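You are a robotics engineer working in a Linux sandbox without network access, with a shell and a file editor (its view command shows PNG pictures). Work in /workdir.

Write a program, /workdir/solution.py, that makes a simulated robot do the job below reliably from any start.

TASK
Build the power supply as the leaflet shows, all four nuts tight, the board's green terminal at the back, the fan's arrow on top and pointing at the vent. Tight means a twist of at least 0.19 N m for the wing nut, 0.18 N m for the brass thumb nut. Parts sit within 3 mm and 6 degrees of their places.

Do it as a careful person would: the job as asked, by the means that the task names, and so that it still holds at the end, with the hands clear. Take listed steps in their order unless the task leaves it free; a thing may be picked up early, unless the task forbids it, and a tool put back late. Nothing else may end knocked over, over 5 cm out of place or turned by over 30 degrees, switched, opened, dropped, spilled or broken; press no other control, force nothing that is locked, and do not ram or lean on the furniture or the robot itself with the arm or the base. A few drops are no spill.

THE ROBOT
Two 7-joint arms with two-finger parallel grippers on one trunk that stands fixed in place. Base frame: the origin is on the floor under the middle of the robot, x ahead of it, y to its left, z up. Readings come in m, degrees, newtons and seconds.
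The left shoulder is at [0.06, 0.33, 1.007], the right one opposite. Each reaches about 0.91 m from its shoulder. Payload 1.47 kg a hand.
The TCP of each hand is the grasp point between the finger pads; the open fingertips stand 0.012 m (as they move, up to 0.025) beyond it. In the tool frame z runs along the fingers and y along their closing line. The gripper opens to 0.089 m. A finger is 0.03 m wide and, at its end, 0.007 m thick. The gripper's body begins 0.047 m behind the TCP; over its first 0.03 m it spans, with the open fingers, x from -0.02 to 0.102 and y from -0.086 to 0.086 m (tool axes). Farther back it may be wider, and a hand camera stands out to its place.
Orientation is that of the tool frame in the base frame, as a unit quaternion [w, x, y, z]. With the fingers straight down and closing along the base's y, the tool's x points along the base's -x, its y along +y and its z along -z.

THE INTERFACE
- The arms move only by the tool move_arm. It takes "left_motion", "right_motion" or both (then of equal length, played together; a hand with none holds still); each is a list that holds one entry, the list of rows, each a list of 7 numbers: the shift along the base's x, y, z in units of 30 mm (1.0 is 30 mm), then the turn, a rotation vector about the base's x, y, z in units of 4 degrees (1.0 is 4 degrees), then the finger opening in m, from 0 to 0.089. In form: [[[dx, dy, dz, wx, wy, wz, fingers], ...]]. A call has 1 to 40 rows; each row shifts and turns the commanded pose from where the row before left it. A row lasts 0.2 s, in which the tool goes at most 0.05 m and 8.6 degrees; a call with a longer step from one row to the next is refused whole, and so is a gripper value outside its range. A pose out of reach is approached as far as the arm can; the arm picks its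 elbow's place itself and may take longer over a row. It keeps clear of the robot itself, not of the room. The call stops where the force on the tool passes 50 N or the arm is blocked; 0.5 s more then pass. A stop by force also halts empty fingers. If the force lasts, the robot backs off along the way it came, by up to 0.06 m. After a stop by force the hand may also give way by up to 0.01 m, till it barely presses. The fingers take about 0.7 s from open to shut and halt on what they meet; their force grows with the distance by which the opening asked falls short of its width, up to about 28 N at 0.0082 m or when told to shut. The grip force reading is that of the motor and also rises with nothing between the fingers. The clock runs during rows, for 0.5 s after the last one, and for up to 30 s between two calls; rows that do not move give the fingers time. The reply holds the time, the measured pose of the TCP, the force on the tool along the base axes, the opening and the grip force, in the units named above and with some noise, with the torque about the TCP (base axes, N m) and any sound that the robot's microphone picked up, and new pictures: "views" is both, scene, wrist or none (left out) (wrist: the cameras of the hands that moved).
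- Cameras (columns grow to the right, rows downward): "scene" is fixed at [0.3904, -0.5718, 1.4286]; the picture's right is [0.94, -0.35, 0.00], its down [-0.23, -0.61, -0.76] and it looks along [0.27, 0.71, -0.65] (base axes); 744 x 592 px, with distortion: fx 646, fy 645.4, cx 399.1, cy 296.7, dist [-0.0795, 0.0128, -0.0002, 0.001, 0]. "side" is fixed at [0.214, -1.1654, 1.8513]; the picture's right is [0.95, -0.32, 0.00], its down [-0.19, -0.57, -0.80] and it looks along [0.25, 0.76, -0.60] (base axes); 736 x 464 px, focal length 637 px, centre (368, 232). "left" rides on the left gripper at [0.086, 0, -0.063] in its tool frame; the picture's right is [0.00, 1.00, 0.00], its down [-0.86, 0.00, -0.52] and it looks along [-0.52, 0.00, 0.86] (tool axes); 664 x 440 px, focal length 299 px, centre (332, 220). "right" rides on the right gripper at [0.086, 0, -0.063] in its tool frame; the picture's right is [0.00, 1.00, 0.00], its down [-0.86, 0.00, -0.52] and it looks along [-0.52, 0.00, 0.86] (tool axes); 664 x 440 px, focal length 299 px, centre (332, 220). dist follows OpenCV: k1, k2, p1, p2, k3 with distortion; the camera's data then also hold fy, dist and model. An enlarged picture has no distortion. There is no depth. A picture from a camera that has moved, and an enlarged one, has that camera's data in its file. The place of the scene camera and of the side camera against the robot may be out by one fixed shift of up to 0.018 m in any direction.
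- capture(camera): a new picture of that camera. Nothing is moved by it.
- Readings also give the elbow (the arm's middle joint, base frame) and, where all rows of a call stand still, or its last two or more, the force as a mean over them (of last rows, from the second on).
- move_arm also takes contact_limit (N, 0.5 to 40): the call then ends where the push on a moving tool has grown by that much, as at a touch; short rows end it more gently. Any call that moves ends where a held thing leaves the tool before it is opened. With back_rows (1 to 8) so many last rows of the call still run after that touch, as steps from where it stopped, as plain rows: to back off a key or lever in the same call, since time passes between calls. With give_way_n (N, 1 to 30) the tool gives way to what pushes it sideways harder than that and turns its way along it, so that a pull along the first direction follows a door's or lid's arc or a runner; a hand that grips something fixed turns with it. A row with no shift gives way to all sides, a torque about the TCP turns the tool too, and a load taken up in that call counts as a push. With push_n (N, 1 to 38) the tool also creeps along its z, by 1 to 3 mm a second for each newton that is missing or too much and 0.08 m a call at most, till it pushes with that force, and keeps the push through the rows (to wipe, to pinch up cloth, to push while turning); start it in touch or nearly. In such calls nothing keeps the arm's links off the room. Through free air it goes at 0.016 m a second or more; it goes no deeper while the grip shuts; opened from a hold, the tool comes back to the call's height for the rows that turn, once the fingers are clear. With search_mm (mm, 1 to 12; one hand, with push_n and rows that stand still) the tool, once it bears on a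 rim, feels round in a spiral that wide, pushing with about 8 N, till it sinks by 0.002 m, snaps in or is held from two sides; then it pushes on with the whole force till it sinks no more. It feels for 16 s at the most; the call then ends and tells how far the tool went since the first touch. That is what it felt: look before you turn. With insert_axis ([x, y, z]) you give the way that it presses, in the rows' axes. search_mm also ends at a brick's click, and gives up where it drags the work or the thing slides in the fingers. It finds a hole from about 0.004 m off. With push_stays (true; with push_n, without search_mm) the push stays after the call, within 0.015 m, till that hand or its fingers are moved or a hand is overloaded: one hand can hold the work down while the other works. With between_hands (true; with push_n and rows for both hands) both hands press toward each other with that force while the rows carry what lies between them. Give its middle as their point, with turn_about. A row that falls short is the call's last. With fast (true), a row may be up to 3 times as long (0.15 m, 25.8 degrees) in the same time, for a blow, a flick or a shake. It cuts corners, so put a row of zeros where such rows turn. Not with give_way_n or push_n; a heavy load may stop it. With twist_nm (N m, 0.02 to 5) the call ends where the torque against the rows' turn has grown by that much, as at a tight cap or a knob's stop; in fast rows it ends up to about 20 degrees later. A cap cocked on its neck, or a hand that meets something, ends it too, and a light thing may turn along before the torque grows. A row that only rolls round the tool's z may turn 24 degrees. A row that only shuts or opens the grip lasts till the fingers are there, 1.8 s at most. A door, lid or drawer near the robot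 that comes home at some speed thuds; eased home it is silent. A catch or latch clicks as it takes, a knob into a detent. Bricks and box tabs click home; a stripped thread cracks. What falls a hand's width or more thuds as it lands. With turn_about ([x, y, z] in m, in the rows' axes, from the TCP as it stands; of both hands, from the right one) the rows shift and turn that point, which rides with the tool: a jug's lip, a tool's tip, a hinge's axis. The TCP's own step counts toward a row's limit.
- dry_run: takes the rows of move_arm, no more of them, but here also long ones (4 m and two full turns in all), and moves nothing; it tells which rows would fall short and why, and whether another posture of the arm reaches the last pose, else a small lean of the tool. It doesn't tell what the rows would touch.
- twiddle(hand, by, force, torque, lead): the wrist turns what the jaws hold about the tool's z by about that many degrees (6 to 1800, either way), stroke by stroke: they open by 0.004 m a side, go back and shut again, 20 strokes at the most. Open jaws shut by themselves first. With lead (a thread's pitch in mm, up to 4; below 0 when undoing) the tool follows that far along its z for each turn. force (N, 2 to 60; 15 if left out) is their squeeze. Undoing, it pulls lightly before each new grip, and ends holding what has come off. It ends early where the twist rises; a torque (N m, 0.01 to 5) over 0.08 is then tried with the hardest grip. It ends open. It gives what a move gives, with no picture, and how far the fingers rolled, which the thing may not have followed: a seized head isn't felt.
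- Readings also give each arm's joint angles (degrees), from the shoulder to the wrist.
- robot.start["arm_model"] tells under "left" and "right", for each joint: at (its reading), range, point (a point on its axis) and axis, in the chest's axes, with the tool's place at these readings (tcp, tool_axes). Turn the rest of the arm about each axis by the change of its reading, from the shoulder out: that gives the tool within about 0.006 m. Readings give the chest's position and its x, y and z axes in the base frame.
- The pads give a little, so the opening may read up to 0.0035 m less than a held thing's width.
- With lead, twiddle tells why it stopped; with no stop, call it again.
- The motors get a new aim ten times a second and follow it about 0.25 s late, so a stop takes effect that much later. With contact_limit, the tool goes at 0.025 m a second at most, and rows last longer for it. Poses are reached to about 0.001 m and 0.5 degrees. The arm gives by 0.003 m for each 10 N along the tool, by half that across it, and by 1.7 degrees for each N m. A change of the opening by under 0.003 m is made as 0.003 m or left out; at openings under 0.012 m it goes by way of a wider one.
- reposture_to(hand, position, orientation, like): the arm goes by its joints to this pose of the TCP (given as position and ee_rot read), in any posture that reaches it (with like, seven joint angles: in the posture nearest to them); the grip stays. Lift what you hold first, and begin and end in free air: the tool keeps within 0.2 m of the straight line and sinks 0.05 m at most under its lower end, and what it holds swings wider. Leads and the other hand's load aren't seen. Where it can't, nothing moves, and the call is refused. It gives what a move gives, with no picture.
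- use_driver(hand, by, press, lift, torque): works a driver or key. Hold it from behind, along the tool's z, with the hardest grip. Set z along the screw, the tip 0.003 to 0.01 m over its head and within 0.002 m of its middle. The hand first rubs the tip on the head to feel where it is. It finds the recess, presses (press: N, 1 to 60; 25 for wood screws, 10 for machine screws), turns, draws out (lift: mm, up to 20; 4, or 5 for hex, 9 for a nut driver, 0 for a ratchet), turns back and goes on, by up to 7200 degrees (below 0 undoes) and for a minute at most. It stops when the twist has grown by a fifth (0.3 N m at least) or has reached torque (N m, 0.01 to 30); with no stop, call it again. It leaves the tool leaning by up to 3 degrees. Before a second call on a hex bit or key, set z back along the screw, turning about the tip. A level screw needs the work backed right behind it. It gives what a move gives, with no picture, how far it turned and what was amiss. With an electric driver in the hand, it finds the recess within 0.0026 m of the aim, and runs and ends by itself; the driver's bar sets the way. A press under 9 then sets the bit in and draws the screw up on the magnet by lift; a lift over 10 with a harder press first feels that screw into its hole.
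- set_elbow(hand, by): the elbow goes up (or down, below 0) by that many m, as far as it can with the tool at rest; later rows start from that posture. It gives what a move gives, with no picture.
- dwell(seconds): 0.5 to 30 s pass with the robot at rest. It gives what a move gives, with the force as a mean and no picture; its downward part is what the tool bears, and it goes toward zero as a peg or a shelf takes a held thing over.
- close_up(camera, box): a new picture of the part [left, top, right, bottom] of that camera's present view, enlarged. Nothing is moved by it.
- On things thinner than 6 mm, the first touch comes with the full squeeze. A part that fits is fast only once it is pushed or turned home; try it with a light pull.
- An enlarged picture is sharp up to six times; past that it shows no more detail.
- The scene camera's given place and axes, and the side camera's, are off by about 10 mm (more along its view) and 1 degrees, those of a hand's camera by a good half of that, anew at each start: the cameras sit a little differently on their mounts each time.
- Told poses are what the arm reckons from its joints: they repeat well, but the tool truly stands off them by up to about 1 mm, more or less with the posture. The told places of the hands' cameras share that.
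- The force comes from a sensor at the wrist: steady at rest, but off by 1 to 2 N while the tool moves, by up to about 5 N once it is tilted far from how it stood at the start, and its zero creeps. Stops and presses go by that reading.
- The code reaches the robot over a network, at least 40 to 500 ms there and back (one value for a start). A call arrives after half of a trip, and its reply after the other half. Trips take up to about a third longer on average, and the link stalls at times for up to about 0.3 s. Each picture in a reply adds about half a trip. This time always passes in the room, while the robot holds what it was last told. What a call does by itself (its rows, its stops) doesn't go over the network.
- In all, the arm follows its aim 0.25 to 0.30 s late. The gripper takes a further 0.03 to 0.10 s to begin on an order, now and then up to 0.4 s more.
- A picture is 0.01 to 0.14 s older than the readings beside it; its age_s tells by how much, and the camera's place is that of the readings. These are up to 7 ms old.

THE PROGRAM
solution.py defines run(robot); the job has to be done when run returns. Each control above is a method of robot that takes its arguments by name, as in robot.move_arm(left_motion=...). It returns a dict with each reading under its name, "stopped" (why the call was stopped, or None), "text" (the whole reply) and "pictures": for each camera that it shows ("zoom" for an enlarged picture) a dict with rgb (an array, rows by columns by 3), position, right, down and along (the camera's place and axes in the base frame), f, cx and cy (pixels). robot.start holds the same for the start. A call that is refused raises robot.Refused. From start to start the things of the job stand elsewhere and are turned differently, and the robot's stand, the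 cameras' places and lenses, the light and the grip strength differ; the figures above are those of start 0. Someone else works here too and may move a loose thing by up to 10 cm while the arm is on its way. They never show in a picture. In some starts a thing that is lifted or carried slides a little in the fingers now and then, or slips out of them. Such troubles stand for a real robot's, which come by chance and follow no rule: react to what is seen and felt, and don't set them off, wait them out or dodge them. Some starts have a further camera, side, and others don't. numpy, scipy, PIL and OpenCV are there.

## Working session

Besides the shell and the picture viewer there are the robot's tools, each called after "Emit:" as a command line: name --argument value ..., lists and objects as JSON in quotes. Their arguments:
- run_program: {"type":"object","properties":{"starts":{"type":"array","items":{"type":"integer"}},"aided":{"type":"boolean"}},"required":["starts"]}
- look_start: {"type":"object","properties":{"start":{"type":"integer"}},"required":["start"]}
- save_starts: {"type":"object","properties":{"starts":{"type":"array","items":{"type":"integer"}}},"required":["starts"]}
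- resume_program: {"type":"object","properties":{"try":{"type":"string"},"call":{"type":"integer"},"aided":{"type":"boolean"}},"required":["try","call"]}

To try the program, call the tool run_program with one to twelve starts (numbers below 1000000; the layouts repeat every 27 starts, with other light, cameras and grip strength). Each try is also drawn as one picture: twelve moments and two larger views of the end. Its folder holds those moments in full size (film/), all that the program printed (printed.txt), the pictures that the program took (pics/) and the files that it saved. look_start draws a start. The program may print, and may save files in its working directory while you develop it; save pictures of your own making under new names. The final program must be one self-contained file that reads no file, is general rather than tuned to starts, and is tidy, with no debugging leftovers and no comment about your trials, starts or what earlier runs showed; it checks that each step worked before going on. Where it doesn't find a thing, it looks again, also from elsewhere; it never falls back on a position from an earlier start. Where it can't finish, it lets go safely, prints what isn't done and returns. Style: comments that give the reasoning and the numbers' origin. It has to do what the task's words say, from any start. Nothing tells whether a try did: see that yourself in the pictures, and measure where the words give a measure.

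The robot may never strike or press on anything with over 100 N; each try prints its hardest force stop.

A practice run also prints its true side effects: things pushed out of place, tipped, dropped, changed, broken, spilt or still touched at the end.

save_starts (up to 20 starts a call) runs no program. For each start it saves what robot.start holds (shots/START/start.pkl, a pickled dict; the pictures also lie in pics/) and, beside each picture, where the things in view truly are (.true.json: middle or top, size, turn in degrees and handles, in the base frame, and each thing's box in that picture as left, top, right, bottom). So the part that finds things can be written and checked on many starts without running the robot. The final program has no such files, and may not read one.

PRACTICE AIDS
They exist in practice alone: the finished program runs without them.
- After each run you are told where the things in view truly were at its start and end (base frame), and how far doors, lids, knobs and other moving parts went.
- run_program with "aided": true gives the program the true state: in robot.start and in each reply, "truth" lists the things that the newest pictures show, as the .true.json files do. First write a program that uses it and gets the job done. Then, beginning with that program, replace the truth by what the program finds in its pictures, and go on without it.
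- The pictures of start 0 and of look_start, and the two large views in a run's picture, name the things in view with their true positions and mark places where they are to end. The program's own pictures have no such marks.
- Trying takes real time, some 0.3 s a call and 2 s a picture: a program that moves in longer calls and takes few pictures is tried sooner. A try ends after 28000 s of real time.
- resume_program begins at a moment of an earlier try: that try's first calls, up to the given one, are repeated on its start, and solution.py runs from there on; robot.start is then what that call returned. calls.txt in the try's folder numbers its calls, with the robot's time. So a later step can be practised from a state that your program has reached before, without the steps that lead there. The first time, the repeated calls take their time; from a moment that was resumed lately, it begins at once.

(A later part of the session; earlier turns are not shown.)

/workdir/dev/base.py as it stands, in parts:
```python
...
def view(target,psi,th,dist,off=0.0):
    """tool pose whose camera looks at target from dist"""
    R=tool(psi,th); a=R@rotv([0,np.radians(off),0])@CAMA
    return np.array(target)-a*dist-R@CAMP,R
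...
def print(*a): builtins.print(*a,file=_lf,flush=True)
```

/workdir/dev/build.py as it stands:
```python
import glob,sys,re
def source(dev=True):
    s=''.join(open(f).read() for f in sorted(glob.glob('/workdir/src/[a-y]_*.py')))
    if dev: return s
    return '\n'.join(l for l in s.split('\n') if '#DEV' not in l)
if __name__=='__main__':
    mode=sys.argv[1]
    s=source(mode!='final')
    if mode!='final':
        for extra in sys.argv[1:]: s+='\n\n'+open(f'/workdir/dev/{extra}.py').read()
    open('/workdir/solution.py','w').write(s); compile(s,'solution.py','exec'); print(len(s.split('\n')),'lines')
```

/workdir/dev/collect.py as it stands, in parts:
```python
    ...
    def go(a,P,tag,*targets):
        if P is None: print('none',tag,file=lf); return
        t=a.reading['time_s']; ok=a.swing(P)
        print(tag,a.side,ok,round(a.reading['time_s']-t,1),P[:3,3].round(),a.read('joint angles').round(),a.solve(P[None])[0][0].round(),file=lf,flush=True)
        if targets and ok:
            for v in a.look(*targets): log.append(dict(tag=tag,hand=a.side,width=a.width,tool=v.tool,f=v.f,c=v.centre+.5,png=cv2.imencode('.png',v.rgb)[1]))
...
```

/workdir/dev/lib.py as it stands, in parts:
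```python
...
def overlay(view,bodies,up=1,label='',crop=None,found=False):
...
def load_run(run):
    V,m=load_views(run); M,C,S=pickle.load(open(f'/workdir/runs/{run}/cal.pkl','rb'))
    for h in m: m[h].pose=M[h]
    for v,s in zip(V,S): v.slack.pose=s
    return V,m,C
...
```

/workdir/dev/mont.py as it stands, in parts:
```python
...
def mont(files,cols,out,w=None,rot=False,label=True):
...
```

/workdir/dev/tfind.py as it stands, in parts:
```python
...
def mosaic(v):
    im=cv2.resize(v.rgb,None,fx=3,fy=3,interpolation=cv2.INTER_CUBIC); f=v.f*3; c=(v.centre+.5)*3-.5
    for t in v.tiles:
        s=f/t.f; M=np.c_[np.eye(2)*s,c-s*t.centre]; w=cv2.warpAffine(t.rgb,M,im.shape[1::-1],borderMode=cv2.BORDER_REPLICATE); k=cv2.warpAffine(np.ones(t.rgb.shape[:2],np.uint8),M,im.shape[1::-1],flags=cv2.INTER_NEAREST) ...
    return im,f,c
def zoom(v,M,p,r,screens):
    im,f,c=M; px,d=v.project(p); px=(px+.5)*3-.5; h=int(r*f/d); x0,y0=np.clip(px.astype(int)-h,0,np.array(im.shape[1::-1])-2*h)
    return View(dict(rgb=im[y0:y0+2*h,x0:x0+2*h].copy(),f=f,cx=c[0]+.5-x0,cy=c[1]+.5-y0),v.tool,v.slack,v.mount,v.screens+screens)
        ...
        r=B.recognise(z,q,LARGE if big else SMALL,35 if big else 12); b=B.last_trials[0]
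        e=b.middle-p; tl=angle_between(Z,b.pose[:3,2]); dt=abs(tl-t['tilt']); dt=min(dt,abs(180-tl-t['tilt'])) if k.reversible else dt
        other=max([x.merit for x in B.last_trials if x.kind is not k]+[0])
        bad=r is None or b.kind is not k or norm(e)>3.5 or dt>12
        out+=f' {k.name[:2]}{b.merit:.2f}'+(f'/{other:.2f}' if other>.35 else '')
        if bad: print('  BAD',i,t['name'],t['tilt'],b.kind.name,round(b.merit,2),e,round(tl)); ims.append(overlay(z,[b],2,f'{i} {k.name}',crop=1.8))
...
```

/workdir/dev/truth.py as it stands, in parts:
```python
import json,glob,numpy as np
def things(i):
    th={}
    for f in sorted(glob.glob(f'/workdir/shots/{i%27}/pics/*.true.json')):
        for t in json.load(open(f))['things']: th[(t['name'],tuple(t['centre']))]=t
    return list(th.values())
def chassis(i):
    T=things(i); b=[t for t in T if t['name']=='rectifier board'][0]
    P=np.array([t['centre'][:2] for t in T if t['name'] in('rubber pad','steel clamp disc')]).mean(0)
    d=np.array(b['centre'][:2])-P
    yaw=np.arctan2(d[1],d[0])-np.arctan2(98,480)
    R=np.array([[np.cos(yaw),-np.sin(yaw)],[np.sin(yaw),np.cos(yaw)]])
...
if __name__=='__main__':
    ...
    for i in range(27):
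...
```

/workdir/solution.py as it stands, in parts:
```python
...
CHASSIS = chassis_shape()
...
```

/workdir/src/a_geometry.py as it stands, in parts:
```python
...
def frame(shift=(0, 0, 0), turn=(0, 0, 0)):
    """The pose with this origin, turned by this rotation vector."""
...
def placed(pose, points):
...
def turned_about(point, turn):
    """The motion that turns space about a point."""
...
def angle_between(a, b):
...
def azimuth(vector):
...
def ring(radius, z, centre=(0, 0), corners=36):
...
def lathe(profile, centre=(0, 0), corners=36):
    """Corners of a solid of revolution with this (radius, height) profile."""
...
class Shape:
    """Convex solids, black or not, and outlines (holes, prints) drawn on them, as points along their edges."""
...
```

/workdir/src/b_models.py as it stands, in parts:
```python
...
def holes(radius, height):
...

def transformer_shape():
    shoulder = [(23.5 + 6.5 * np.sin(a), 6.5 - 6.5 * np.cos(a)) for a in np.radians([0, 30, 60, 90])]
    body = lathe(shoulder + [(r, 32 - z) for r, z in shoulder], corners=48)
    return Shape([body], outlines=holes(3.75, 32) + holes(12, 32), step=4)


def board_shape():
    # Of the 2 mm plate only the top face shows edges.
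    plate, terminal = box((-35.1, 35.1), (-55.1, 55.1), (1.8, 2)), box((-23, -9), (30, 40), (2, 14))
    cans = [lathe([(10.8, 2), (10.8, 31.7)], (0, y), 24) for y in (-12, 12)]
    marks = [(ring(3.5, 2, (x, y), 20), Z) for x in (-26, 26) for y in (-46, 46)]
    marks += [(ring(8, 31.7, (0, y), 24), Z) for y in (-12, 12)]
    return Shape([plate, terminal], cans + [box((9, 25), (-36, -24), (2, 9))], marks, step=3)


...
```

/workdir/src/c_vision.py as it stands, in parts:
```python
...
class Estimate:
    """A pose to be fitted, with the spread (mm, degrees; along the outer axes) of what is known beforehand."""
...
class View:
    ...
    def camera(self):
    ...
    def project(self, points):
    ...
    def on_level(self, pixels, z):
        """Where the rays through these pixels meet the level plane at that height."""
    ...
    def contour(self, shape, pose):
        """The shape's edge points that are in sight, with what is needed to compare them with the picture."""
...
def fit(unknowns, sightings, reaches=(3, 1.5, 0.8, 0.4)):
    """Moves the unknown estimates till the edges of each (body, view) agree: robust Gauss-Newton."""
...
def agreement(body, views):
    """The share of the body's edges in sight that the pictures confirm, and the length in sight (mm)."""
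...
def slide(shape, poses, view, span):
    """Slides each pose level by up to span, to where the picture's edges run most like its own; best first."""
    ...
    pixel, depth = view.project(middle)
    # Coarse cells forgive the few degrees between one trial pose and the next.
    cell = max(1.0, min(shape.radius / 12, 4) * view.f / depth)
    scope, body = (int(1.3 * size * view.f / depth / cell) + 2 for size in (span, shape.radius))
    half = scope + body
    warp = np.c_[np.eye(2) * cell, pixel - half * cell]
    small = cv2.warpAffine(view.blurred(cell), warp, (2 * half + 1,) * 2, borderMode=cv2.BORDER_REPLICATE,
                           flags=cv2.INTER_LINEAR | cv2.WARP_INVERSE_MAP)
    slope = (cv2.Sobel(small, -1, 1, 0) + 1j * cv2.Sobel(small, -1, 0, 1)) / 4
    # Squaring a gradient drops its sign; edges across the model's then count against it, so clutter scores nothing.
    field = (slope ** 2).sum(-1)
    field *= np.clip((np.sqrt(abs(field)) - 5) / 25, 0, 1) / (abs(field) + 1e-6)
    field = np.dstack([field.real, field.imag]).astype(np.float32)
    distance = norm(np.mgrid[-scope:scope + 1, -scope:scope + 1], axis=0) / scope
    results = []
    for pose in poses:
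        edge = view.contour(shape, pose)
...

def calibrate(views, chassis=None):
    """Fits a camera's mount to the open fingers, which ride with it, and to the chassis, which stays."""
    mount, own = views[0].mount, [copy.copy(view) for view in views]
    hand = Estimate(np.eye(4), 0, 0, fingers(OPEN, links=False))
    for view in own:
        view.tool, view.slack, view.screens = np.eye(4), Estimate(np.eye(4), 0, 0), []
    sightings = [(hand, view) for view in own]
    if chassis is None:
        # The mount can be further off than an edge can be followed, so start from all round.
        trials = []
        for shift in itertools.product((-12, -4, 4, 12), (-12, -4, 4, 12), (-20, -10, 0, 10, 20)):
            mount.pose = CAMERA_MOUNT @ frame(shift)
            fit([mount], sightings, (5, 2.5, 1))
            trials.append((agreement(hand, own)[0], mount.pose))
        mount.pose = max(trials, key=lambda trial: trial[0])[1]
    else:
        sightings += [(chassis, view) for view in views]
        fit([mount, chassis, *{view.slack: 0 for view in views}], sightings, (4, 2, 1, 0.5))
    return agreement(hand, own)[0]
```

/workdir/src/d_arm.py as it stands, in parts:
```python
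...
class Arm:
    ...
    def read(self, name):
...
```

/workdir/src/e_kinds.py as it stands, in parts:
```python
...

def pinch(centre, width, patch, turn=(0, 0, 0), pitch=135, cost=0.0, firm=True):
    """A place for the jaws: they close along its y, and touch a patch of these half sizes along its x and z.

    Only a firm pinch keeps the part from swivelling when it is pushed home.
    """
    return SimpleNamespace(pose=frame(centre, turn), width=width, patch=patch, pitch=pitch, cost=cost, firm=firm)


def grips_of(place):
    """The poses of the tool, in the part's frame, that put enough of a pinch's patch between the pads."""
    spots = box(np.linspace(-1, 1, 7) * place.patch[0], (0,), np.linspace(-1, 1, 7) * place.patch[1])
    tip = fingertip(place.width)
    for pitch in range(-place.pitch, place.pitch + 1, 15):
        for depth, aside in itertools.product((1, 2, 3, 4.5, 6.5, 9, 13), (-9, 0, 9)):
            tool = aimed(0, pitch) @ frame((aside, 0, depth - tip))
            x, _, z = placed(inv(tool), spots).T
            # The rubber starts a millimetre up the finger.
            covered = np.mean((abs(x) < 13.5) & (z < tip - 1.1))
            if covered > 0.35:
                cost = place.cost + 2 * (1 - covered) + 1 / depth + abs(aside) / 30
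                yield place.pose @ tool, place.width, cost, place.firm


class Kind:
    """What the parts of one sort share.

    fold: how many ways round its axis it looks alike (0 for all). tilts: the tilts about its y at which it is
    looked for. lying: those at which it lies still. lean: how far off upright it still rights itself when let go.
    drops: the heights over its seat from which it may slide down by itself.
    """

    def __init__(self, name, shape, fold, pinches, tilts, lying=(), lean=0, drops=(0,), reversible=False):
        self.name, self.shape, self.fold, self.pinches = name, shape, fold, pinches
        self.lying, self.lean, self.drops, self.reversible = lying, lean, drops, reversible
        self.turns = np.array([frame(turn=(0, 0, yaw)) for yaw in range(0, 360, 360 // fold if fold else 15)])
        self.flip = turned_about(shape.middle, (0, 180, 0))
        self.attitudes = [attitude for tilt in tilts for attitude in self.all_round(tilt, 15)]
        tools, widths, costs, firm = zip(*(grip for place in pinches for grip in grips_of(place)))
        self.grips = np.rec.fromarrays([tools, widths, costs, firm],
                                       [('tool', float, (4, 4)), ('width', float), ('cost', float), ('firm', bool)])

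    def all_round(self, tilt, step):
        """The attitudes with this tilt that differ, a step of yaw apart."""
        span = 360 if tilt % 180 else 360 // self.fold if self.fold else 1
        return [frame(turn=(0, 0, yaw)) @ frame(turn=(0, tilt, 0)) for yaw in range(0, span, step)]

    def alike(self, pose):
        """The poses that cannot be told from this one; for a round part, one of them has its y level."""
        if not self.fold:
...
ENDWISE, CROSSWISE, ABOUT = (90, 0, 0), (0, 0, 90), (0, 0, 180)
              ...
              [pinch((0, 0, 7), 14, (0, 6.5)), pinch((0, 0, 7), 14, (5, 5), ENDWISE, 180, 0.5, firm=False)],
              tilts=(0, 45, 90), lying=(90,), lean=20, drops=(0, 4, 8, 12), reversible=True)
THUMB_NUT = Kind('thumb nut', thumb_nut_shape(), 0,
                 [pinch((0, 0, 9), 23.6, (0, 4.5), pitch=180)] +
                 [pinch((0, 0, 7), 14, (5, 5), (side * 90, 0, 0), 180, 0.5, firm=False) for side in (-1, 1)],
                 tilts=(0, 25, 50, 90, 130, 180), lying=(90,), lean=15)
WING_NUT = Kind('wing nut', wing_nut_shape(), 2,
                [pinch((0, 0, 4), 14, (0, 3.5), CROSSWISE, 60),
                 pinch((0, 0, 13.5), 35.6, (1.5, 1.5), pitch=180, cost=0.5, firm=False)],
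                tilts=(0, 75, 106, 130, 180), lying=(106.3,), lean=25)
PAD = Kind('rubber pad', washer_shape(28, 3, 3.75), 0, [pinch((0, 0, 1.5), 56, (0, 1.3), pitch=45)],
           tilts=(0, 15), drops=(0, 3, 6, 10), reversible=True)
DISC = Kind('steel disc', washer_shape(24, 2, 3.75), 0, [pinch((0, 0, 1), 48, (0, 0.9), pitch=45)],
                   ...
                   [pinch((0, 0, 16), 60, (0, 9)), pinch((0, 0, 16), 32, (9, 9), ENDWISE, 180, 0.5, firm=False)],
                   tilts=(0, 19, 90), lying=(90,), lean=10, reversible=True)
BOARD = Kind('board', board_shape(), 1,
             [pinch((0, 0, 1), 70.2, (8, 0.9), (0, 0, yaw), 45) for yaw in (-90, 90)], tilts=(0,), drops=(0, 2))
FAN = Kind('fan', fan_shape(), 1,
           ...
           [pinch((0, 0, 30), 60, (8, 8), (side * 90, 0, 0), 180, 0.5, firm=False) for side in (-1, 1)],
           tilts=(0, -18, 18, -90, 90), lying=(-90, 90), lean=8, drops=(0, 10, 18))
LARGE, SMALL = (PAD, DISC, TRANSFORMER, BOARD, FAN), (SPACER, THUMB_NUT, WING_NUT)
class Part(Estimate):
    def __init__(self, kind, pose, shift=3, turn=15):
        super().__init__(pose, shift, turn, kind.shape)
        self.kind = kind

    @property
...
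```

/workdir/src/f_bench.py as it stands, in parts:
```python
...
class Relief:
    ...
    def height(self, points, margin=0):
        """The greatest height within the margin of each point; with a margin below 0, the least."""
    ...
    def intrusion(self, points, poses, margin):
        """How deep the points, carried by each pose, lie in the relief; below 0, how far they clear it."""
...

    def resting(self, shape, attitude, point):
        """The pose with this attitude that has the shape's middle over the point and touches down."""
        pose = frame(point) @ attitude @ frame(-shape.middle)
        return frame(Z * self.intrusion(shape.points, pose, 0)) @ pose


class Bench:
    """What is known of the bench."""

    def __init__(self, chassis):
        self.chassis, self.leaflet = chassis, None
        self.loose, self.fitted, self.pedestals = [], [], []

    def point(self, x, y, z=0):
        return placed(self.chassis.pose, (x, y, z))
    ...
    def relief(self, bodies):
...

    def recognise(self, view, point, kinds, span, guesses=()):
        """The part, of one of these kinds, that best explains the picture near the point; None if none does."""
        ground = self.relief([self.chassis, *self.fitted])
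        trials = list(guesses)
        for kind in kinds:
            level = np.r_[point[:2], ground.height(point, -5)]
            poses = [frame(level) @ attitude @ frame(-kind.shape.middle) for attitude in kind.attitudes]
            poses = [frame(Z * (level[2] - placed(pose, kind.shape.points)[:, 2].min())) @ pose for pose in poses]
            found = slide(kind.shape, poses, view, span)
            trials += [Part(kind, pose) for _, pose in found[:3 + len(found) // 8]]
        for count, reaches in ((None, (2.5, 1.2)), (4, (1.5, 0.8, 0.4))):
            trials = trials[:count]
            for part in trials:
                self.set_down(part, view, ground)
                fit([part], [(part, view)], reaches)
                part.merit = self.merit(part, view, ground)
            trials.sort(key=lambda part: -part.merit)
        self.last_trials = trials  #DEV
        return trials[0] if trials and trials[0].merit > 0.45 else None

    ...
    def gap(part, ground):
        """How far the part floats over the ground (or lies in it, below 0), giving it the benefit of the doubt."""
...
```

View /tmp/m.png

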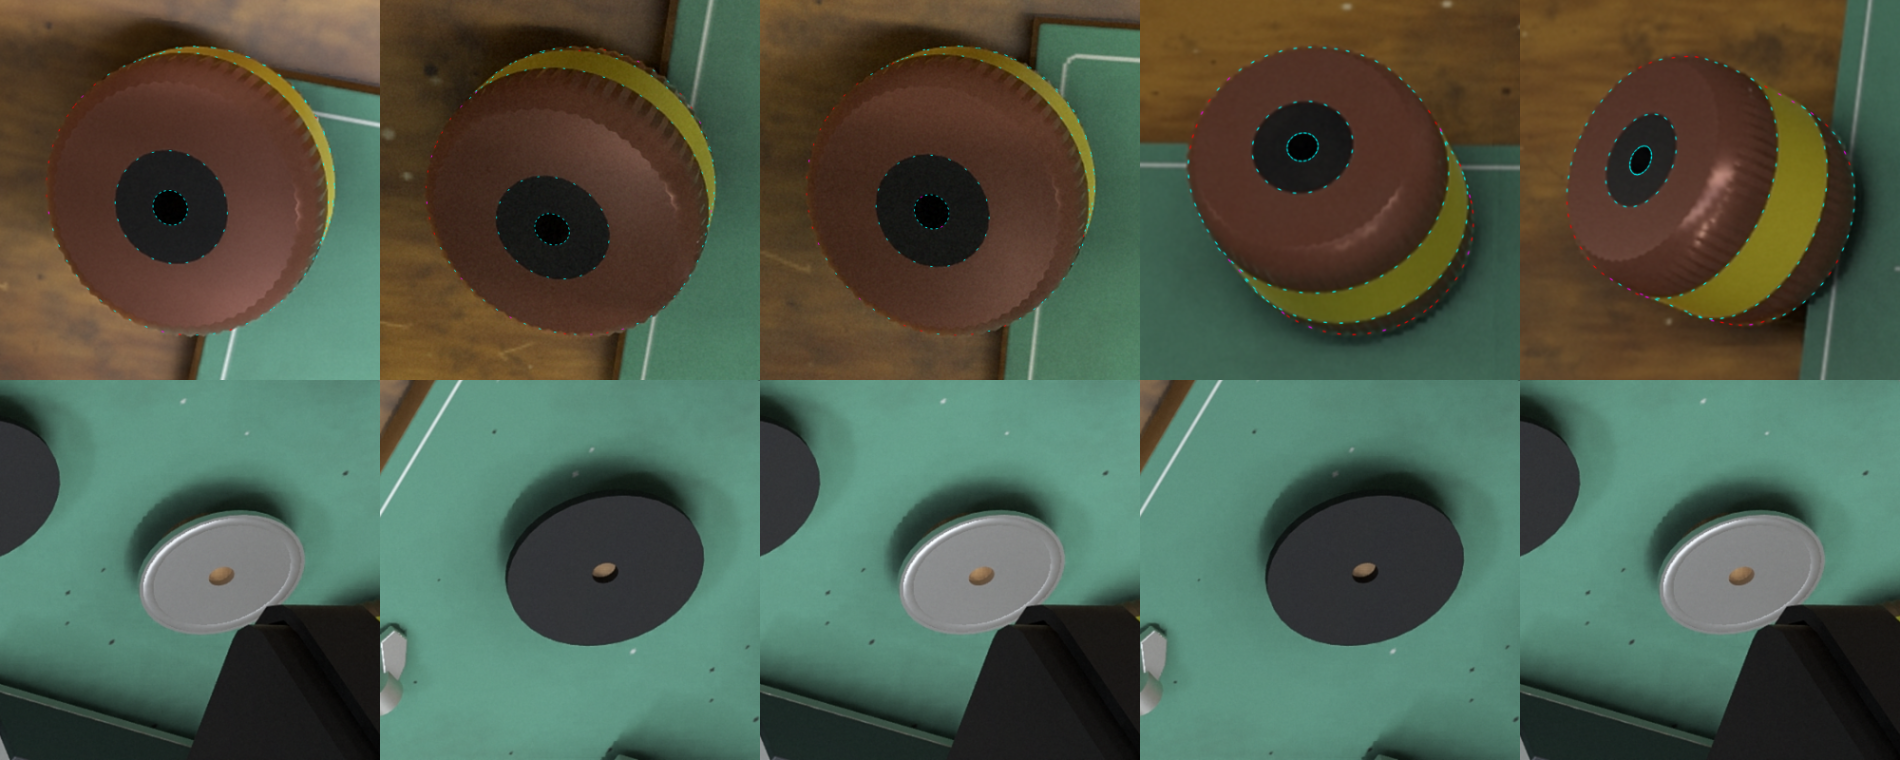

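```bash
cd /workdir; python - <<'E'
s=open('src/b_models.py').read()
a=s.index("def transformer_shape"); b=s.index("def board_shape")
s=s[:a]+'''def transformer_shape():
    shoulder = [(23.7 + 6.3 * np.sin(a), 7.9 - 7.9 * np.cos(a)) for a in np.radians([0, 30, 60, 90])]
    body = lathe(shoulder + [(r, 32.2 - z) for r, z in shoulder], corners=48)
    tape = [(ring(30.4, z), ring(1, 0)) for z in (10.2, 22.3)]
    return Shape([body], outlines=holes(3.7, 32.2) + holes(12, 32.2) + tape, step=4)


'''+s[b:]
open('src/b_models.py','w').write(s)
s=open('src/e_kinds.py').read()
a=s.index("class Kind"); b=s.index("    def all_round")
s=s[:a]+'''class Kind:
    """What the parts of one sort share.

    fold: in how many turns about its axis it looks alike (0 for all). rests: the tilts about its y at which it
    lies still on level ground. pedestal: how high it is laid out. lean: how far off upright it safely rights
    itself when let go. drops: the heights over its seat from which it may slide down by itself.
    """

    def __init__(self, name, shape, fold, pinches, rests=(0,), pedestal=0, lean=0, drops=(0,), reversible=False):
        self.name, self.shape, self.fold, self.rests, self.pedestal = name, shape, fold, rests, pedestal
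        self.lean, self.drops, self.reversible = lean, drops, reversible
        self.turns = np.array([frame(turn=(0, 0, yaw)) for yaw in range(0, 360, 360 // fold if fold else 15)])
        self.flip = turned_about(shape.middle, (0, 180, 0))
        tools, widths, costs, firm = zip(*(grip for place in pinches for grip in grips_of(place)))
        self.grips = np.rec.fromarrays([tools, widths, costs, firm],
                                       [('tool', float, (4, 4)), ('width', float), ('cost', float), ('firm', bool)])

'''+s[b:]
s=s.replace("tilts=(0, 45, 90), lying=(90,),","rests=(0, 90),").replace("tilts=(0, 25, 50, 90, 130, 180), lying=(90,),","rests=(0, 90, 50, 180),").replace("tilts=(0, 75, 106, 130, 180), lying=(106.3,),","rests=(0, 106.3, 180),")
s=s.replace("tilts=(0, 15),","pedestal=10.7,").replace("tilts=(0, 19, 90), lying=(90,),","rests=(0, 90),").replace("tilts=(0,), drops","pedestal=12.2, drops").replace("tilts=(0, -18, 18, -90, 90), lying=(-90, 90),","rests=(0, -90, 90),")
s=s.replace('''    def __init__(self, kind, pose, shift=3, turn=15):
        super().__init__(pose, shift, turn, kind.shape)
        self.kind = kind
''','''    """A part of the kit; raised is the height of the pedestal under it."""

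    def __init__(self, kind, pose, shift=3, turn=12, raised=0):
        super().__init__(pose, shift, turn, kind.shape)
        self.kind, self.raised = kind, raised
''')
open('src/e_kinds.py','w').write(s)
s=open('src/f_bench.py').read()
a=s.index("    def resting"); b=s.index("class Bench")
s=s[:a]+'''    def gap(self, part):
        """How far the part floats over the ground (or lies in it, below 0), giving it the benefit of the doubt."""
        low, high = (-self.intrusion(part.shape.points, part.pose, margin) - part.raised for margin in (2, -2))
        return max(low, 0) + min(high, 0)


def standing(shape, attitude, point):
    """The pose with this attitude that has the shape's middle over the point and its lowest corner level with it."""
    pose = attitude @ frame(-shape.middle)
    return frame(point - Z * placed(pose, shape.points)[:, 2].min()) @ pose


'''+s[b:]
a=s.index("    def recognise")
s=s[:a]+'''    def trials(self, view, point, kind, span, ground):
        """The likeliest ways for a part of this kind to lie near the point."""
        round_about = ring(kind.shape.radius + span / 2, 0)
        heights = ground.height(point + round_about)
        low, high = heights.min(), np.percentile(heights, 85)
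        attitudes = [attitude for tilt in kind.rests for attitude in kind.all_round(tilt, 15)]
        # On level ground only its place and yaw are free; at a step it may also be tipped downhill.
        level = (4, 4, 0.5), (0.7, 0.7, 15)
        ways = [(z, raised, attitudes, level) for z in {low, high} for raised in {0, kind.pedestal}]
        if high > low:
            axis = np.cross((heights - heights.mean()) @ round_about, Z)
            tipped = [frame(turn=axis / norm(axis) * tip) @ attitude for tip in (17, 34) for attitude in attitudes]
            ways.append((low, 0, tipped, (3, 12)))
        for z, raised, attitudes, spread in ways:
            spot = view.on_level(view.project(point)[0], z + raised + 3) - 3 * Z
            found = slide(kind.shape, [standing(kind.shape, attitude, spot) for attitude in attitudes], view, span)
            yield from (Part(kind, pose, *spread, raised) for _, pose in found[:2 + len(found) // 12])

    def recognise(self, view, point, kinds, span, guesses=()):
        """The part, of one of these kinds, that best explains the picture near the point; None if none does."""
        ground = self.relief([self.chassis, *self.fitted])
        trials = [*guesses] + [part for kind in kinds for part in self.trials(view, point, kind, span, ground)]
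        for count, reaches in ((None, (2.5, 1.2)), (5, (1.5, 0.8, 0.4))):
            trials = trials[:count]
            for part in trials:
                # One picture tells distance poorly, so move the part along its line of sight till it rests.
                ray = part.middle - view.camera[:3, 3]
                part.prior = part.pose = frame(ray / abs(ray[2]) * np.clip(ground.gap(part), -15, 15)) @ part.pose
                fit([part], [(part, view)], reaches)
                part.share, length = agreement(part, [view])
                # Chance confirms about a third of any outline; what is confirmed beyond that is evidence.
                # A tipped pose can be bent to fit anything, so it has to do clearly better than a level one.
                doubt = 0.33 + 0.02 * abs(ground.gap(part)) + 0.06 * (part.spread[3] > 1)
                part.evidence = (part.share - doubt) * length
            trials.sort(key=lambda part: -part.evidence)
        self.last_trials = trials  #DEV
        if trials and trials[0].share > 0.48 and trials[0].evidence > trials[0].shape.radius:
            return trials[0]
        return None
'''
open('src/f_bench.py','w').write(s)
s=open('dev/tfind.py').read().replace("x.merit","x.evidence/b.evidence").replace("b.merit","b.share").replace("if other>.35","if other>.6")
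open('dev/tfind.py','w').write(s)
E
cat > /tmp/tf.sh <<'E'
rm -f /tmp/m1.png /tmp/m2.png; cd /workdir
python dev/tfind.py /tmp/m1.png 012_start84 012_start88 012_start91 > /tmp/o1 & python dev/tfind.py /tmp/m2.png 012_start94 012_start101 012_start107 > /tmp/o2; wait; cat /tmp/o1 /tmp/o2; python -c "
import cv2,numpy as np,glob
cv2.imwrite('/tmp/m.png',np.vstack([cv2.imread(f) for f in glob.glob('/tmp/m[12].png')]))"
E
bash /tmp/tf.sh
```

```text
  BAD 84 wing nut 76 thumb nut 0.38 [10.51  0.08 14.75] 89
  BAD 84 wing nut 90 wing nut 0.49 [-0.45  0.64 -0.68] 106
84  ru0.94 tr0.72 st0.89 ru0.93 tr0.70 st0.94 sp0.93 sp0.94 sp0.94/0.67 sp0.83 bo0.88 fa0.79 wi0.38/1.00 wi0.49 th0.76 th0.76 17
  BAD 88 wing nut 90 wing nut 0.5 [ 0.36 -0.67 -0.31] 106
  BAD 88 wing nut 90 wing nut 0.47 [-0.05 -0.96 -0.31] 105
  BAD 88 brass thumb nut 90 spacer 0.42 [-3.85  3.13 -4.65] 90
88  ru0.92 tr0.83 st0.91 ru0.74 tr0.69 st0.94 sp0.67 sp0.70 sp0.94 sp0.94 bo0.87 fa0.95 wi0.50 wi0.47 th0.42/1.00 th0.93 18
  BAD 91 wing nut 90 wing nut 0.77 [-0.22  0.54 -0.48] 106
  BAD 91 wing nut 90 wing nut 0.59 [-1.32 -1.   -0.25] 106
91  ru0.93 tr0.61 st0.81 ru0.82 tr0.68 st0.94 sp0.96 sp0.97 sp0.94 sp0.99 bo0.87 fa0.90 wi0.77 wi0.59 th0.78 th0.89 15
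  BAD 94 wing nut 90 wing nut 0.84 [ 1.97  0.9  -2.94] 89
94  ru0.94 tr0.80 st0.87 ru0.72 tr0.80 st0.94 sp0.71 sp0.88/0.79 sp0.91 sp0.88 bo0.86 fa0.94 wi0.84 wi0.64 th0.93 th0.73 26
  BAD 101 wing nut 90 wing nut 0.71 [-0.77 -0.15 -0.81] 105
  BAD 101 brass thumb nut 0 thumb nut 0.92 [-1.53 -2.03 -2.52] 13
101  ru0.93 tr0.68 st0.79 ru0.91 tr0.59 st0.97 sp0.93 sp0.93 sp0.87 sp0.95 bo0.86 fa0.99 wi0.55 wi0.71 th0.73 th0.92 18
  BAD 107 cooling fan 19 board 0.59 [18.28 32.18  1.46] 1
  BAD 107 wing nut 90 wing nut 0.62 [-0.28  0.03  0.11] 105
107  ru0.86 tr0.68 st0.82 ru0.94 tr0.69 st0.96 sp0.94 sp0.92/0.65 sp0.83/0.92 sp0.96 bo0.86 fa0.59/1.00 wi0.72 wi0.62 th0.76 th0.75 14
```

View /tmp/m.png

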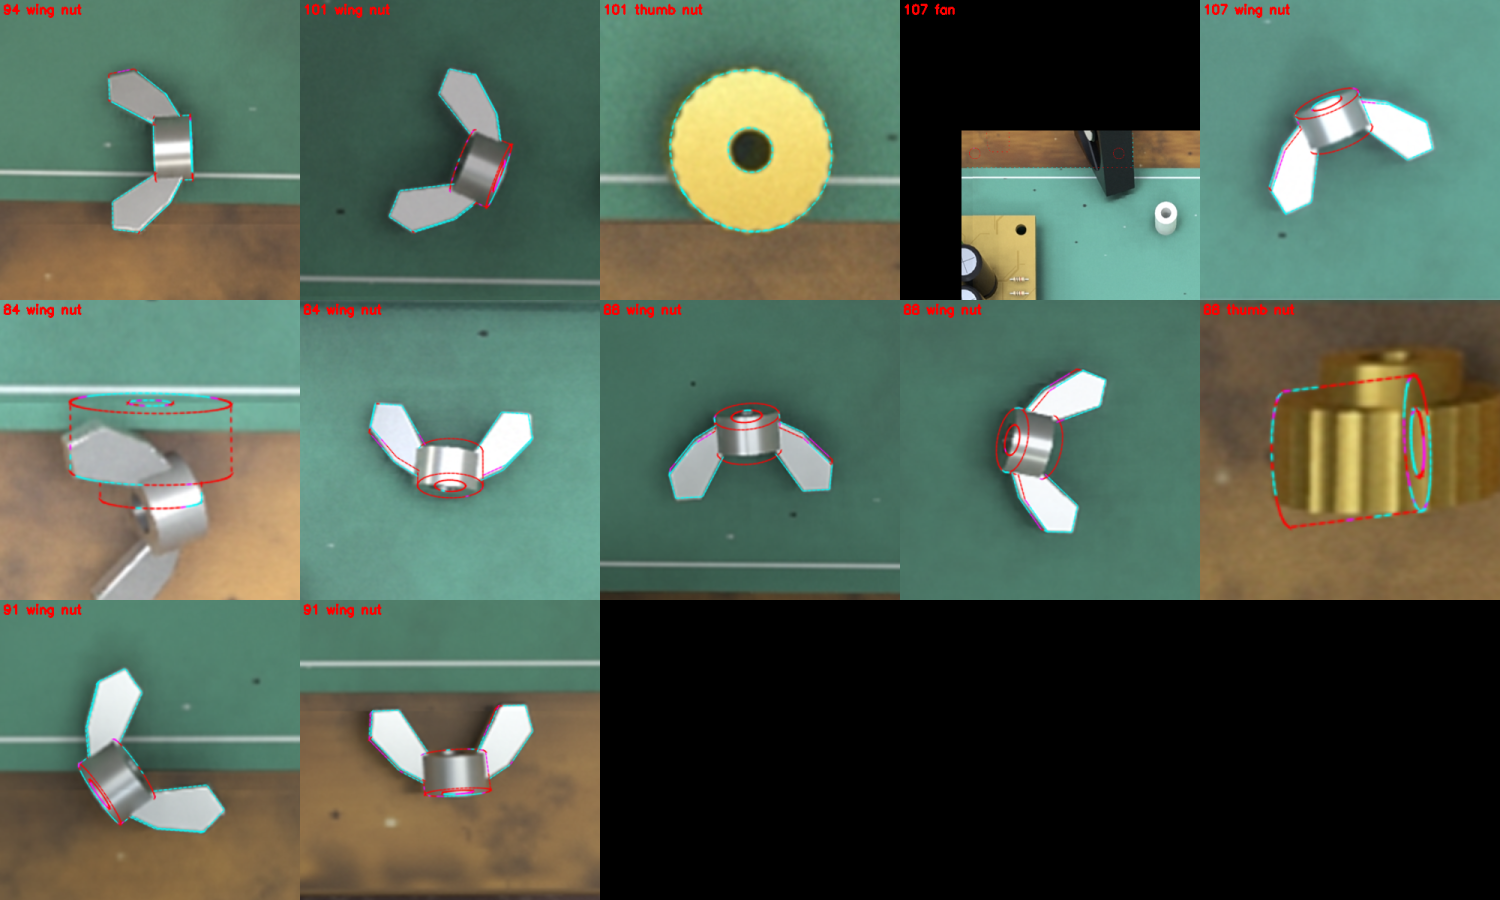

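```bash
cd /workdir; python - <<'E'
s=open('src/e_kinds.py').read()
s=s.replace("pitch=135, cost=0.0, firm=True):","pitch=135, cost=0.0, firm=True, least=0.35):").replace("cost=cost, firm=firm)","cost=cost, firm=firm,\n                           least=least)").replace("if covered > 0.35:","if covered > place.least:")
s=s.replace('''    Only a firm pinch keeps the part from swivelling when it is pushed home.
''','''    The pads must cover the least share of that patch. Only a firm pinch keeps the part from swivelling when it is
    pushed home.
''')
s=s.replace("rests: the tilts about its y at which it\n    lies still on level ground.","rests: the attitudes, as tilt and roll,\n    in which it lies still on level ground.")
s=s.replace("rests=(0,),","rests=((0, 0),),")
s=s.replace('''    def all_round(self, tilt, step):
        """The attitudes with this tilt that differ, a step of yaw apart."""
        span = 360 if tilt % 180 else 360 // self.fold if self.fold else 1
        return [frame(turn=(0, 0, yaw)) @ frame(turn=(0, tilt, 0)) for yaw in range(0, span, step)]
''','''    def all_round(self, rests, step):
        """The attitudes of these rests that differ, a step of yaw apart."""
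        return [frame(turn=(0, 0, yaw)) @ frame(turn=(0, tilt, 0)) @ frame(turn=(0, 0, roll)) for tilt, roll in rests
                for yaw in range(0, 360 if tilt % 180 else 360 // (self.fold or 360), step)]
''')
s=s.replace("rests=(0, 90),","rests=((0, 0), (90, 0)),").replace("rests=(0, 90, 50, 180),","rests=((0, 0), (90, 0), (50, 0), (180, 0)),").replace("rests=(0, 106.3, 180),","rests=((0, 0), (90, -16.3), (90, 16.3), (180, 0)),").replace("rests=(0, -90, 90),","rests=((0, 0), (-90, 0), (90, 0)),")
s=s.replace('''                [pinch((0, 0, 4), 14, (0, 3.5), CROSSWISE, 60),
                 pinch((0, 0, 13.5), 35.6, (1.5, 1.5), pitch=180, cost=0.5, firm=False)],''','''                [pinch((0, 0, 4), 14, (0, 3.5), CROSSWISE, 60)] +
                [pinch((0, 0, 13), 35.3, (2 + abs(roll) / 8, 1.5), (0, 0, roll), 180, 0.5, firm=False, least=0.9)
                 for roll in (-16.3, 0, 16.3)],''')
open('src/e_kinds.py','w').write(s)
s=open('src/f_bench.py').read()
s=s.replace("attitudes = [attitude for tilt in kind.rests for attitude in kind.all_round(tilt, 15)]","attitudes = kind.all_round(kind.rests, 15)")
s=s.replace('''                # A tipped pose can be bent to fit anything, so it has to do clearly better than a level one.
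                doubt = 0.33 + 0.02 * abs(ground.gap(part)) + 0.06 * (part.spread[3] > 1)
''','''                doubt = 0.33 + 0.02 * abs(ground.gap(part))
                if part.foot is not None:
                    # A tipped pose can be bent to fit anything, so it has to do better and reach the lower ground.
                    doubt += 0.04 + 0.02 * abs(placed(part.pose, part.shape.points)[:, 2].min() - part.foot)
''')
s=s.replace("level = (4, 4, 0.5), (0.7, 0.7, 15)","level = dict(shift=(4, 4, 0.5), turn=(0.7, 0.7, 15))").replace("ways.append((low, 0, tipped, (3, 12)))","ways.append((low, 0, tipped, dict(foot=low)))").replace("Part(kind, pose, *spread, raised)","Part(kind, pose, raised=raised, **traits)").replace("for z, raised, attitudes, spread in ways","for z, raised, attitudes, traits in ways")
open('src/f_bench.py','w').write(s)
s=open('src/e_kinds.py').read()
s=s.replace('''raised is the height of the pedestal under it."""''','''raised is the height of its pedestal, foot the level it reaches down to when tipped."""''').replace("turn=12, raised=0):","turn=12, raised=0, foot=None):").replace("self.kind, self.raised = kind, raised","self.kind, self.raised, self.foot = kind, raised, foot")
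open('src/e_kinds.py','w').write(s)
E
cat > /tmp/v.py <<'E'
import sys; sys.path.insert(0,'/workdir/dev')
from lib import *
from tfind import *
ims=[]
for run,p,k in(('012_start88',(431,198,752),THUMB_NUT),('012_start84',(503,193,749),WING_NUT)):
    V,m,C=load_run(run); B=Bench(Estimate(C,0,0,CHASSIS)); S=[v for v in V if v.tag=='survey']; p=np.array(p,float)
    v=min(S,key=lambda v:abs(v.project(p)[0][0]-332)); z=zoom(v,mosaic(v),p,35,[]); g=B.relief([B.chassis])
    for z in [z]+[v for v in V if v.tag==('brass thumb nut' if k is THUMB_NUT else 'wing nut') and norm(v.project(p)[0]-v.size/2)<80]:
        T=list(B.trials(z,p,k,12,g)); print(len(T),[(round(norm(t.middle-p)),round(angle_between(Z,t.pose[:3,2]))) for t in T])
        r=B.recognise(z,p,[k],12); print([(round(norm(t.middle-p)),round(angle_between(Z,t.pose[:3,2])),round(t.share,2),round(t.evidence)) for t in B.last_trials]); ims.append(overlay(z,B.last_trials[:1],3 if z.size[0]<400 else 1,crop=2))
mont(ims,4,'/tmp/m.png',400)
E
python /tmp/v.py
```

```text
22 [(14, 50), (10, 0), (15, 50), (13, 50), (9, 180), (14, 90), (7, 50), (6, 0), (6, 50), (6, 180), (7, 50), (1, 90), (5, 33), (6, 34), (4, 42), (5, 25), (5, 17), (5, 39), (2, 146), (4, 42), (3, 43), (4, 48)]
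[(1, 89, np.float64(0.57), 26), (5, 90, np.float64(0.34), 1), (6, 49, np.float64(0.29), -4), (10, 50, np.float64(0.29), -5), (10, 50, np.float64(0.28), -6)]
22 [(15, 90), (19, 50), (18, 50), (14, 90), (15, 90), (15, 50), (8, 50), (6, 90), (0, 90), (6, 50), (8, 50), (2, 50), (11, 67), (3, 19), (2, 25), (6, 65), (1, 73), (2, 34), (2, 36), (4, 107), (2, 39), (2, 33)]
[(1, 90, np.float64(0.58), 29), (15, 92, np.float64(0.3), -3), (18, 51, np.float64(0.28), -6), (3, 37, np.float64(0.31), -9), (3, 32, np.float64(0.3), -10)]
30 [(2, 90), (3, 90), (3, 90), (15, 180), (2, 90), (13, 180), (3, 90), (7, 90), (10, 90), (19, 180), (19, 180), (11, 90), (11, 90), (10, 90), (15, 90), (18, 0), (3, 94), (2, 98), (8, 98), (3, 98), (9, 163), (2, 94), (4, 98), (3, 106), (3, 90), (10, 107), (3, 90), (14, 78), (9, 146), (2, 90)]
[(9, 91, np.float64(0.4), 10), (4, 93, np.float64(0.44), 7), (2, 89, np.float64(0.38), 7), (2, 89, np.float64(0.38), 7), (2, 92, np.float64(0.48), 1)]
30 [(4, 90), (10, 90), (4, 90), (3, 90), (5, 0), (14, 90), (2, 90), (12, 90), (12, 90), (12, 90), (14, 90), (13, 90), (11, 90), (12, 90), (10, 90), (13, 90), (8, 74), (5, 98), (3, 98), (3, 94), (11, 106), (2, 94), (9, 90), (6, 67), (10, 98), (8, 82), (9, 90), (4, 90), (5, 106), (3, 102)]
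[(2, 76, np.float64(0.83), 59), (2, 76, np.float64(0.83), 57), (2, 76, np.float64(0.83), 55), (3, 90, np.float64(0.37), 5), (7, 84, np.float64(0.42), 5)]
```

View /tmp/m.png

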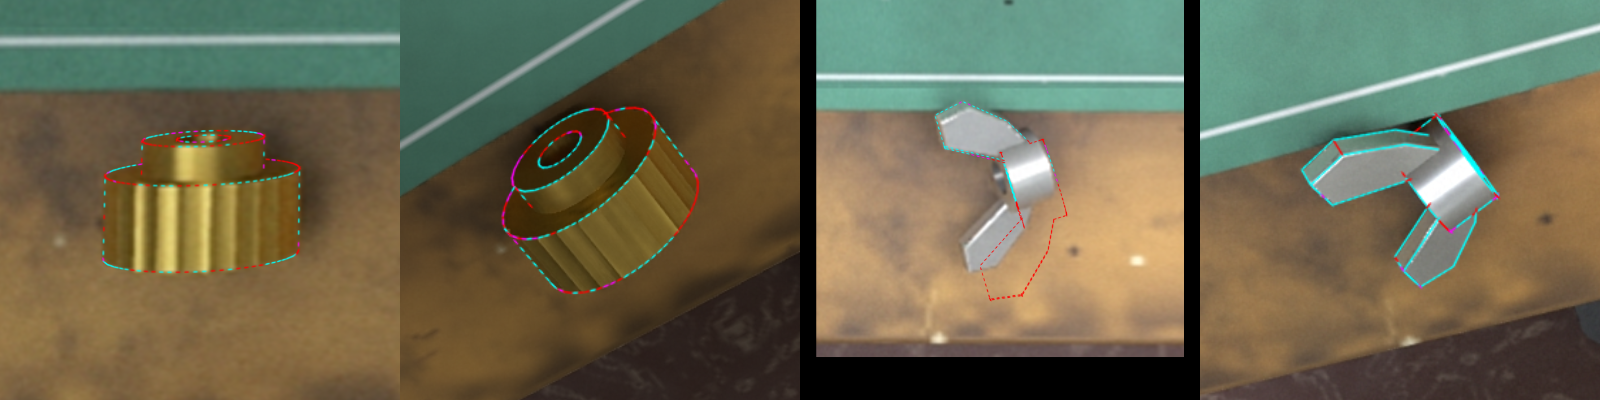

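```bash
cd /workdir; python - <<'E'
s=open('src/c_vision.py').read()
a=s.index("    slope = (cv2.Sobel(small"); b=s.index("def calibrate")
s=s[:a]+'''    # Squaring a gradient drops its sign, so that the three colours can be summed.
    field = (((cv2.Sobel(small, -1, 1, 0) + 1j * cv2.Sobel(small, -1, 0, 1)) / 4) ** 2).sum(-1)
    strength = np.sqrt(abs(field))
    # An edge counts where it is clear, and little beside a stronger one.
    strength = np.clip((strength - 4) / 14, 0, 1) * (strength / cv2.dilate(strength + 1e-6, np.ones((3, 3))))
    directions = np.arange(12)[:, None, None] * np.pi / 6
    responses = strength * np.maximum(np.cos(np.angle(field) - directions), 0) ** 2
    windows = np.lib.stride_tricks.sliding_window_view(np.float32(responses), (2 * scope + 1,) * 2, axis=(1, 2))
    beyond = norm(np.mgrid[-scope:scope + 1, -scope:scope + 1], axis=0) > scope
    results = []
    for pose in poses:
        edge = view.contour(shape, pose)
        if len(edge.points) < 10:
            continue
        own = placed(pose, shape.middle)
        cells = np.clip(np.round((edge.pixels - view.project(own)[0]) / cell).astype(int) + body, 0, 2 * body)
        direction = np.round(azimuth(edge.normals) / 15).astype(int) % 12
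        score = np.tensordot(np.float32(edge.weights), windows[direction, cells[:, 1], cells[:, 0]] - 0.2, 1)
        _, best, _, where = cv2.minMaxLoc(score - 1e4 * beyond)
        moved = view.on_level(pixel + (np.array(where) - scope) * cell, own[2])
        results.append((best, frame(moved - own) @ pose))
    return sorted(results, key=lambda result: -result[0])


'''+s[b:]
open('src/c_vision.py','w').write(s)
s=open('dev/tfind.py').read().replace("if k.reversible else dt","if k.reversible else dt")
open('dev/tfind.py','w').write(s)
E
python /tmp/v.py; bash /tmp/tf.sh
```

```text
22 [(14, 50), (9, 180), (15, 50), (14, 50), (10, 0), (19, 90), (6, 180), (6, 50), (7, 50), (6, 0), (7, 50), (1, 90), (15, 84), (5, 163), (2, 146), (5, 123), (6, 25), (3, 90), (7, 43), (6, 107), (7, 48), (4, 48)]
[(1, 89, np.float64(0.57), 26), (18, 90, np.float64(0.36), 3), (6, 49, np.float64(0.29), -4), (10, 50, np.float64(0.28), -6), (10, 50, np.float64(0.28), -6)]
22 [(15, 90), (14, 90), (14, 90), (17, 50), (19, 50), (12, 50), (3, 90), (0, 90), (1, 50), (2, 50), (1, 50), (1, 50), (3, 107), (11, 67), (2, 39), (3, 106), (3, 19), (2, 34), (2, 25), (2, 43), (3, 163), (4, 124)]
[(1, 90, np.float64(0.58), 29), (2, 87, np.float64(0.38), 6), (15, 92, np.float64(0.3), -3), (18, 51, np.float64(0.28), -6), (3, 27, np.float64(0.32), -7)]
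30 [(2, 90), (3, 90), (14, 180), (14, 90), (3, 90), (3, 90), (6, 90), (6, 90), (10, 90), (20, 180), (10, 90), (11, 90), (15, 90), (21, 0), (14, 90), (15, 90), (3, 94), (2, 98), (4, 94), (10, 163), (10, 146), (10, 57), (10, 146), (17, 74), (3, 98), (11, 56), (8, 98), (3, 90), (10, 123), (13, 102)]
[(1, 78, np.float64(0.64), 37), (2, 81, np.float64(0.62), 32), (9, 91, np.float64(0.4), 10), (4, 93, np.float64(0.44), 7), (2, 89, np.float64(0.38), 7)]
30 [(2, 90), (6, 90), (2, 0), (12, 90), (12, 0), (12, 90), (7, 90), (2, 0), (12, 90), (12, 90), (16, 90), (15, 90), (19, 0), (13, 90), (12, 90), (14, 0), (9, 90), (17, 82), (18, 98), (12, 67), (12, 61), (13, 119), (19, 90), (16, 74), (18, 90), (8, 82), (19, 98), (14, 74), (4, 98), (16, 94)]
[(2, 76, np.float64(0.83), 55), (3, 90, np.float64(0.36), 3), (13, 90, np.float64(0.32), -1), (12, 90, np.float64(0.27), -8), (6, 90, np.float64(0.25), -12)]
  BAD 84 wing nut 76 wing nut 0.47 [-2.85 -1.23 -1.77] 91
84  ru0.93 tr0.68 st0.89 ru0.93 tr0.70 st0.94 sp0.93 sp0.94 sp0.94/0.69 sp0.83 bo0.88 fa0.68/0.64 wi0.47 wi0.75 th0.76 th0.76 14
  BAD 88 brass thumb nut 90 spacer 0.48 [-0.11 -0.04 -4.59] 90
88  ru0.92 tr0.83 st0.91 ru0.74 tr0.70 st0.94 sp0.67 sp0.71 sp0.94 sp0.94 bo0.87 fa0.95 wi0.68 wi0.56 th0.48/1.00 th0.93 22
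91  ru0.93 tr0.61 st0.81 ru0.82 tr0.68 st0.94 sp0.96 sp0.97 sp0.94 sp0.99 bo0.87 fa0.90 wi0.69 wi0.66 th0.78 th0.89 22
94  ru0.94 tr0.80 st0.87 ru0.72 tr0.80 st0.94 sp0.84 sp0.88/0.83 sp0.91 sp0.89 bo0.86 fa0.94 wi0.77 wi0.64 th0.93 th0.75 22
101  ru0.93 tr0.67 st0.79 ru0.92 tr0.59 st0.97 sp0.94 sp0.93 sp0.87 sp0.95 bo0.86 fa0.99 wi0.55 wi0.68 th0.73 th0.68 18
  BAD 107 cooling fan 19 board 0.53 [ 26.53  30.94 -11.5 ] 1
107  ru0.86 tr0.68 st0.82 ru0.94 tr0.69 st0.97 sp0.94 sp0.92/0.65 sp0.83/0.92 sp0.96 bo0.86 fa0.53/1.00 wi0.71 wi0.85 th0.74 th0.75 17
```

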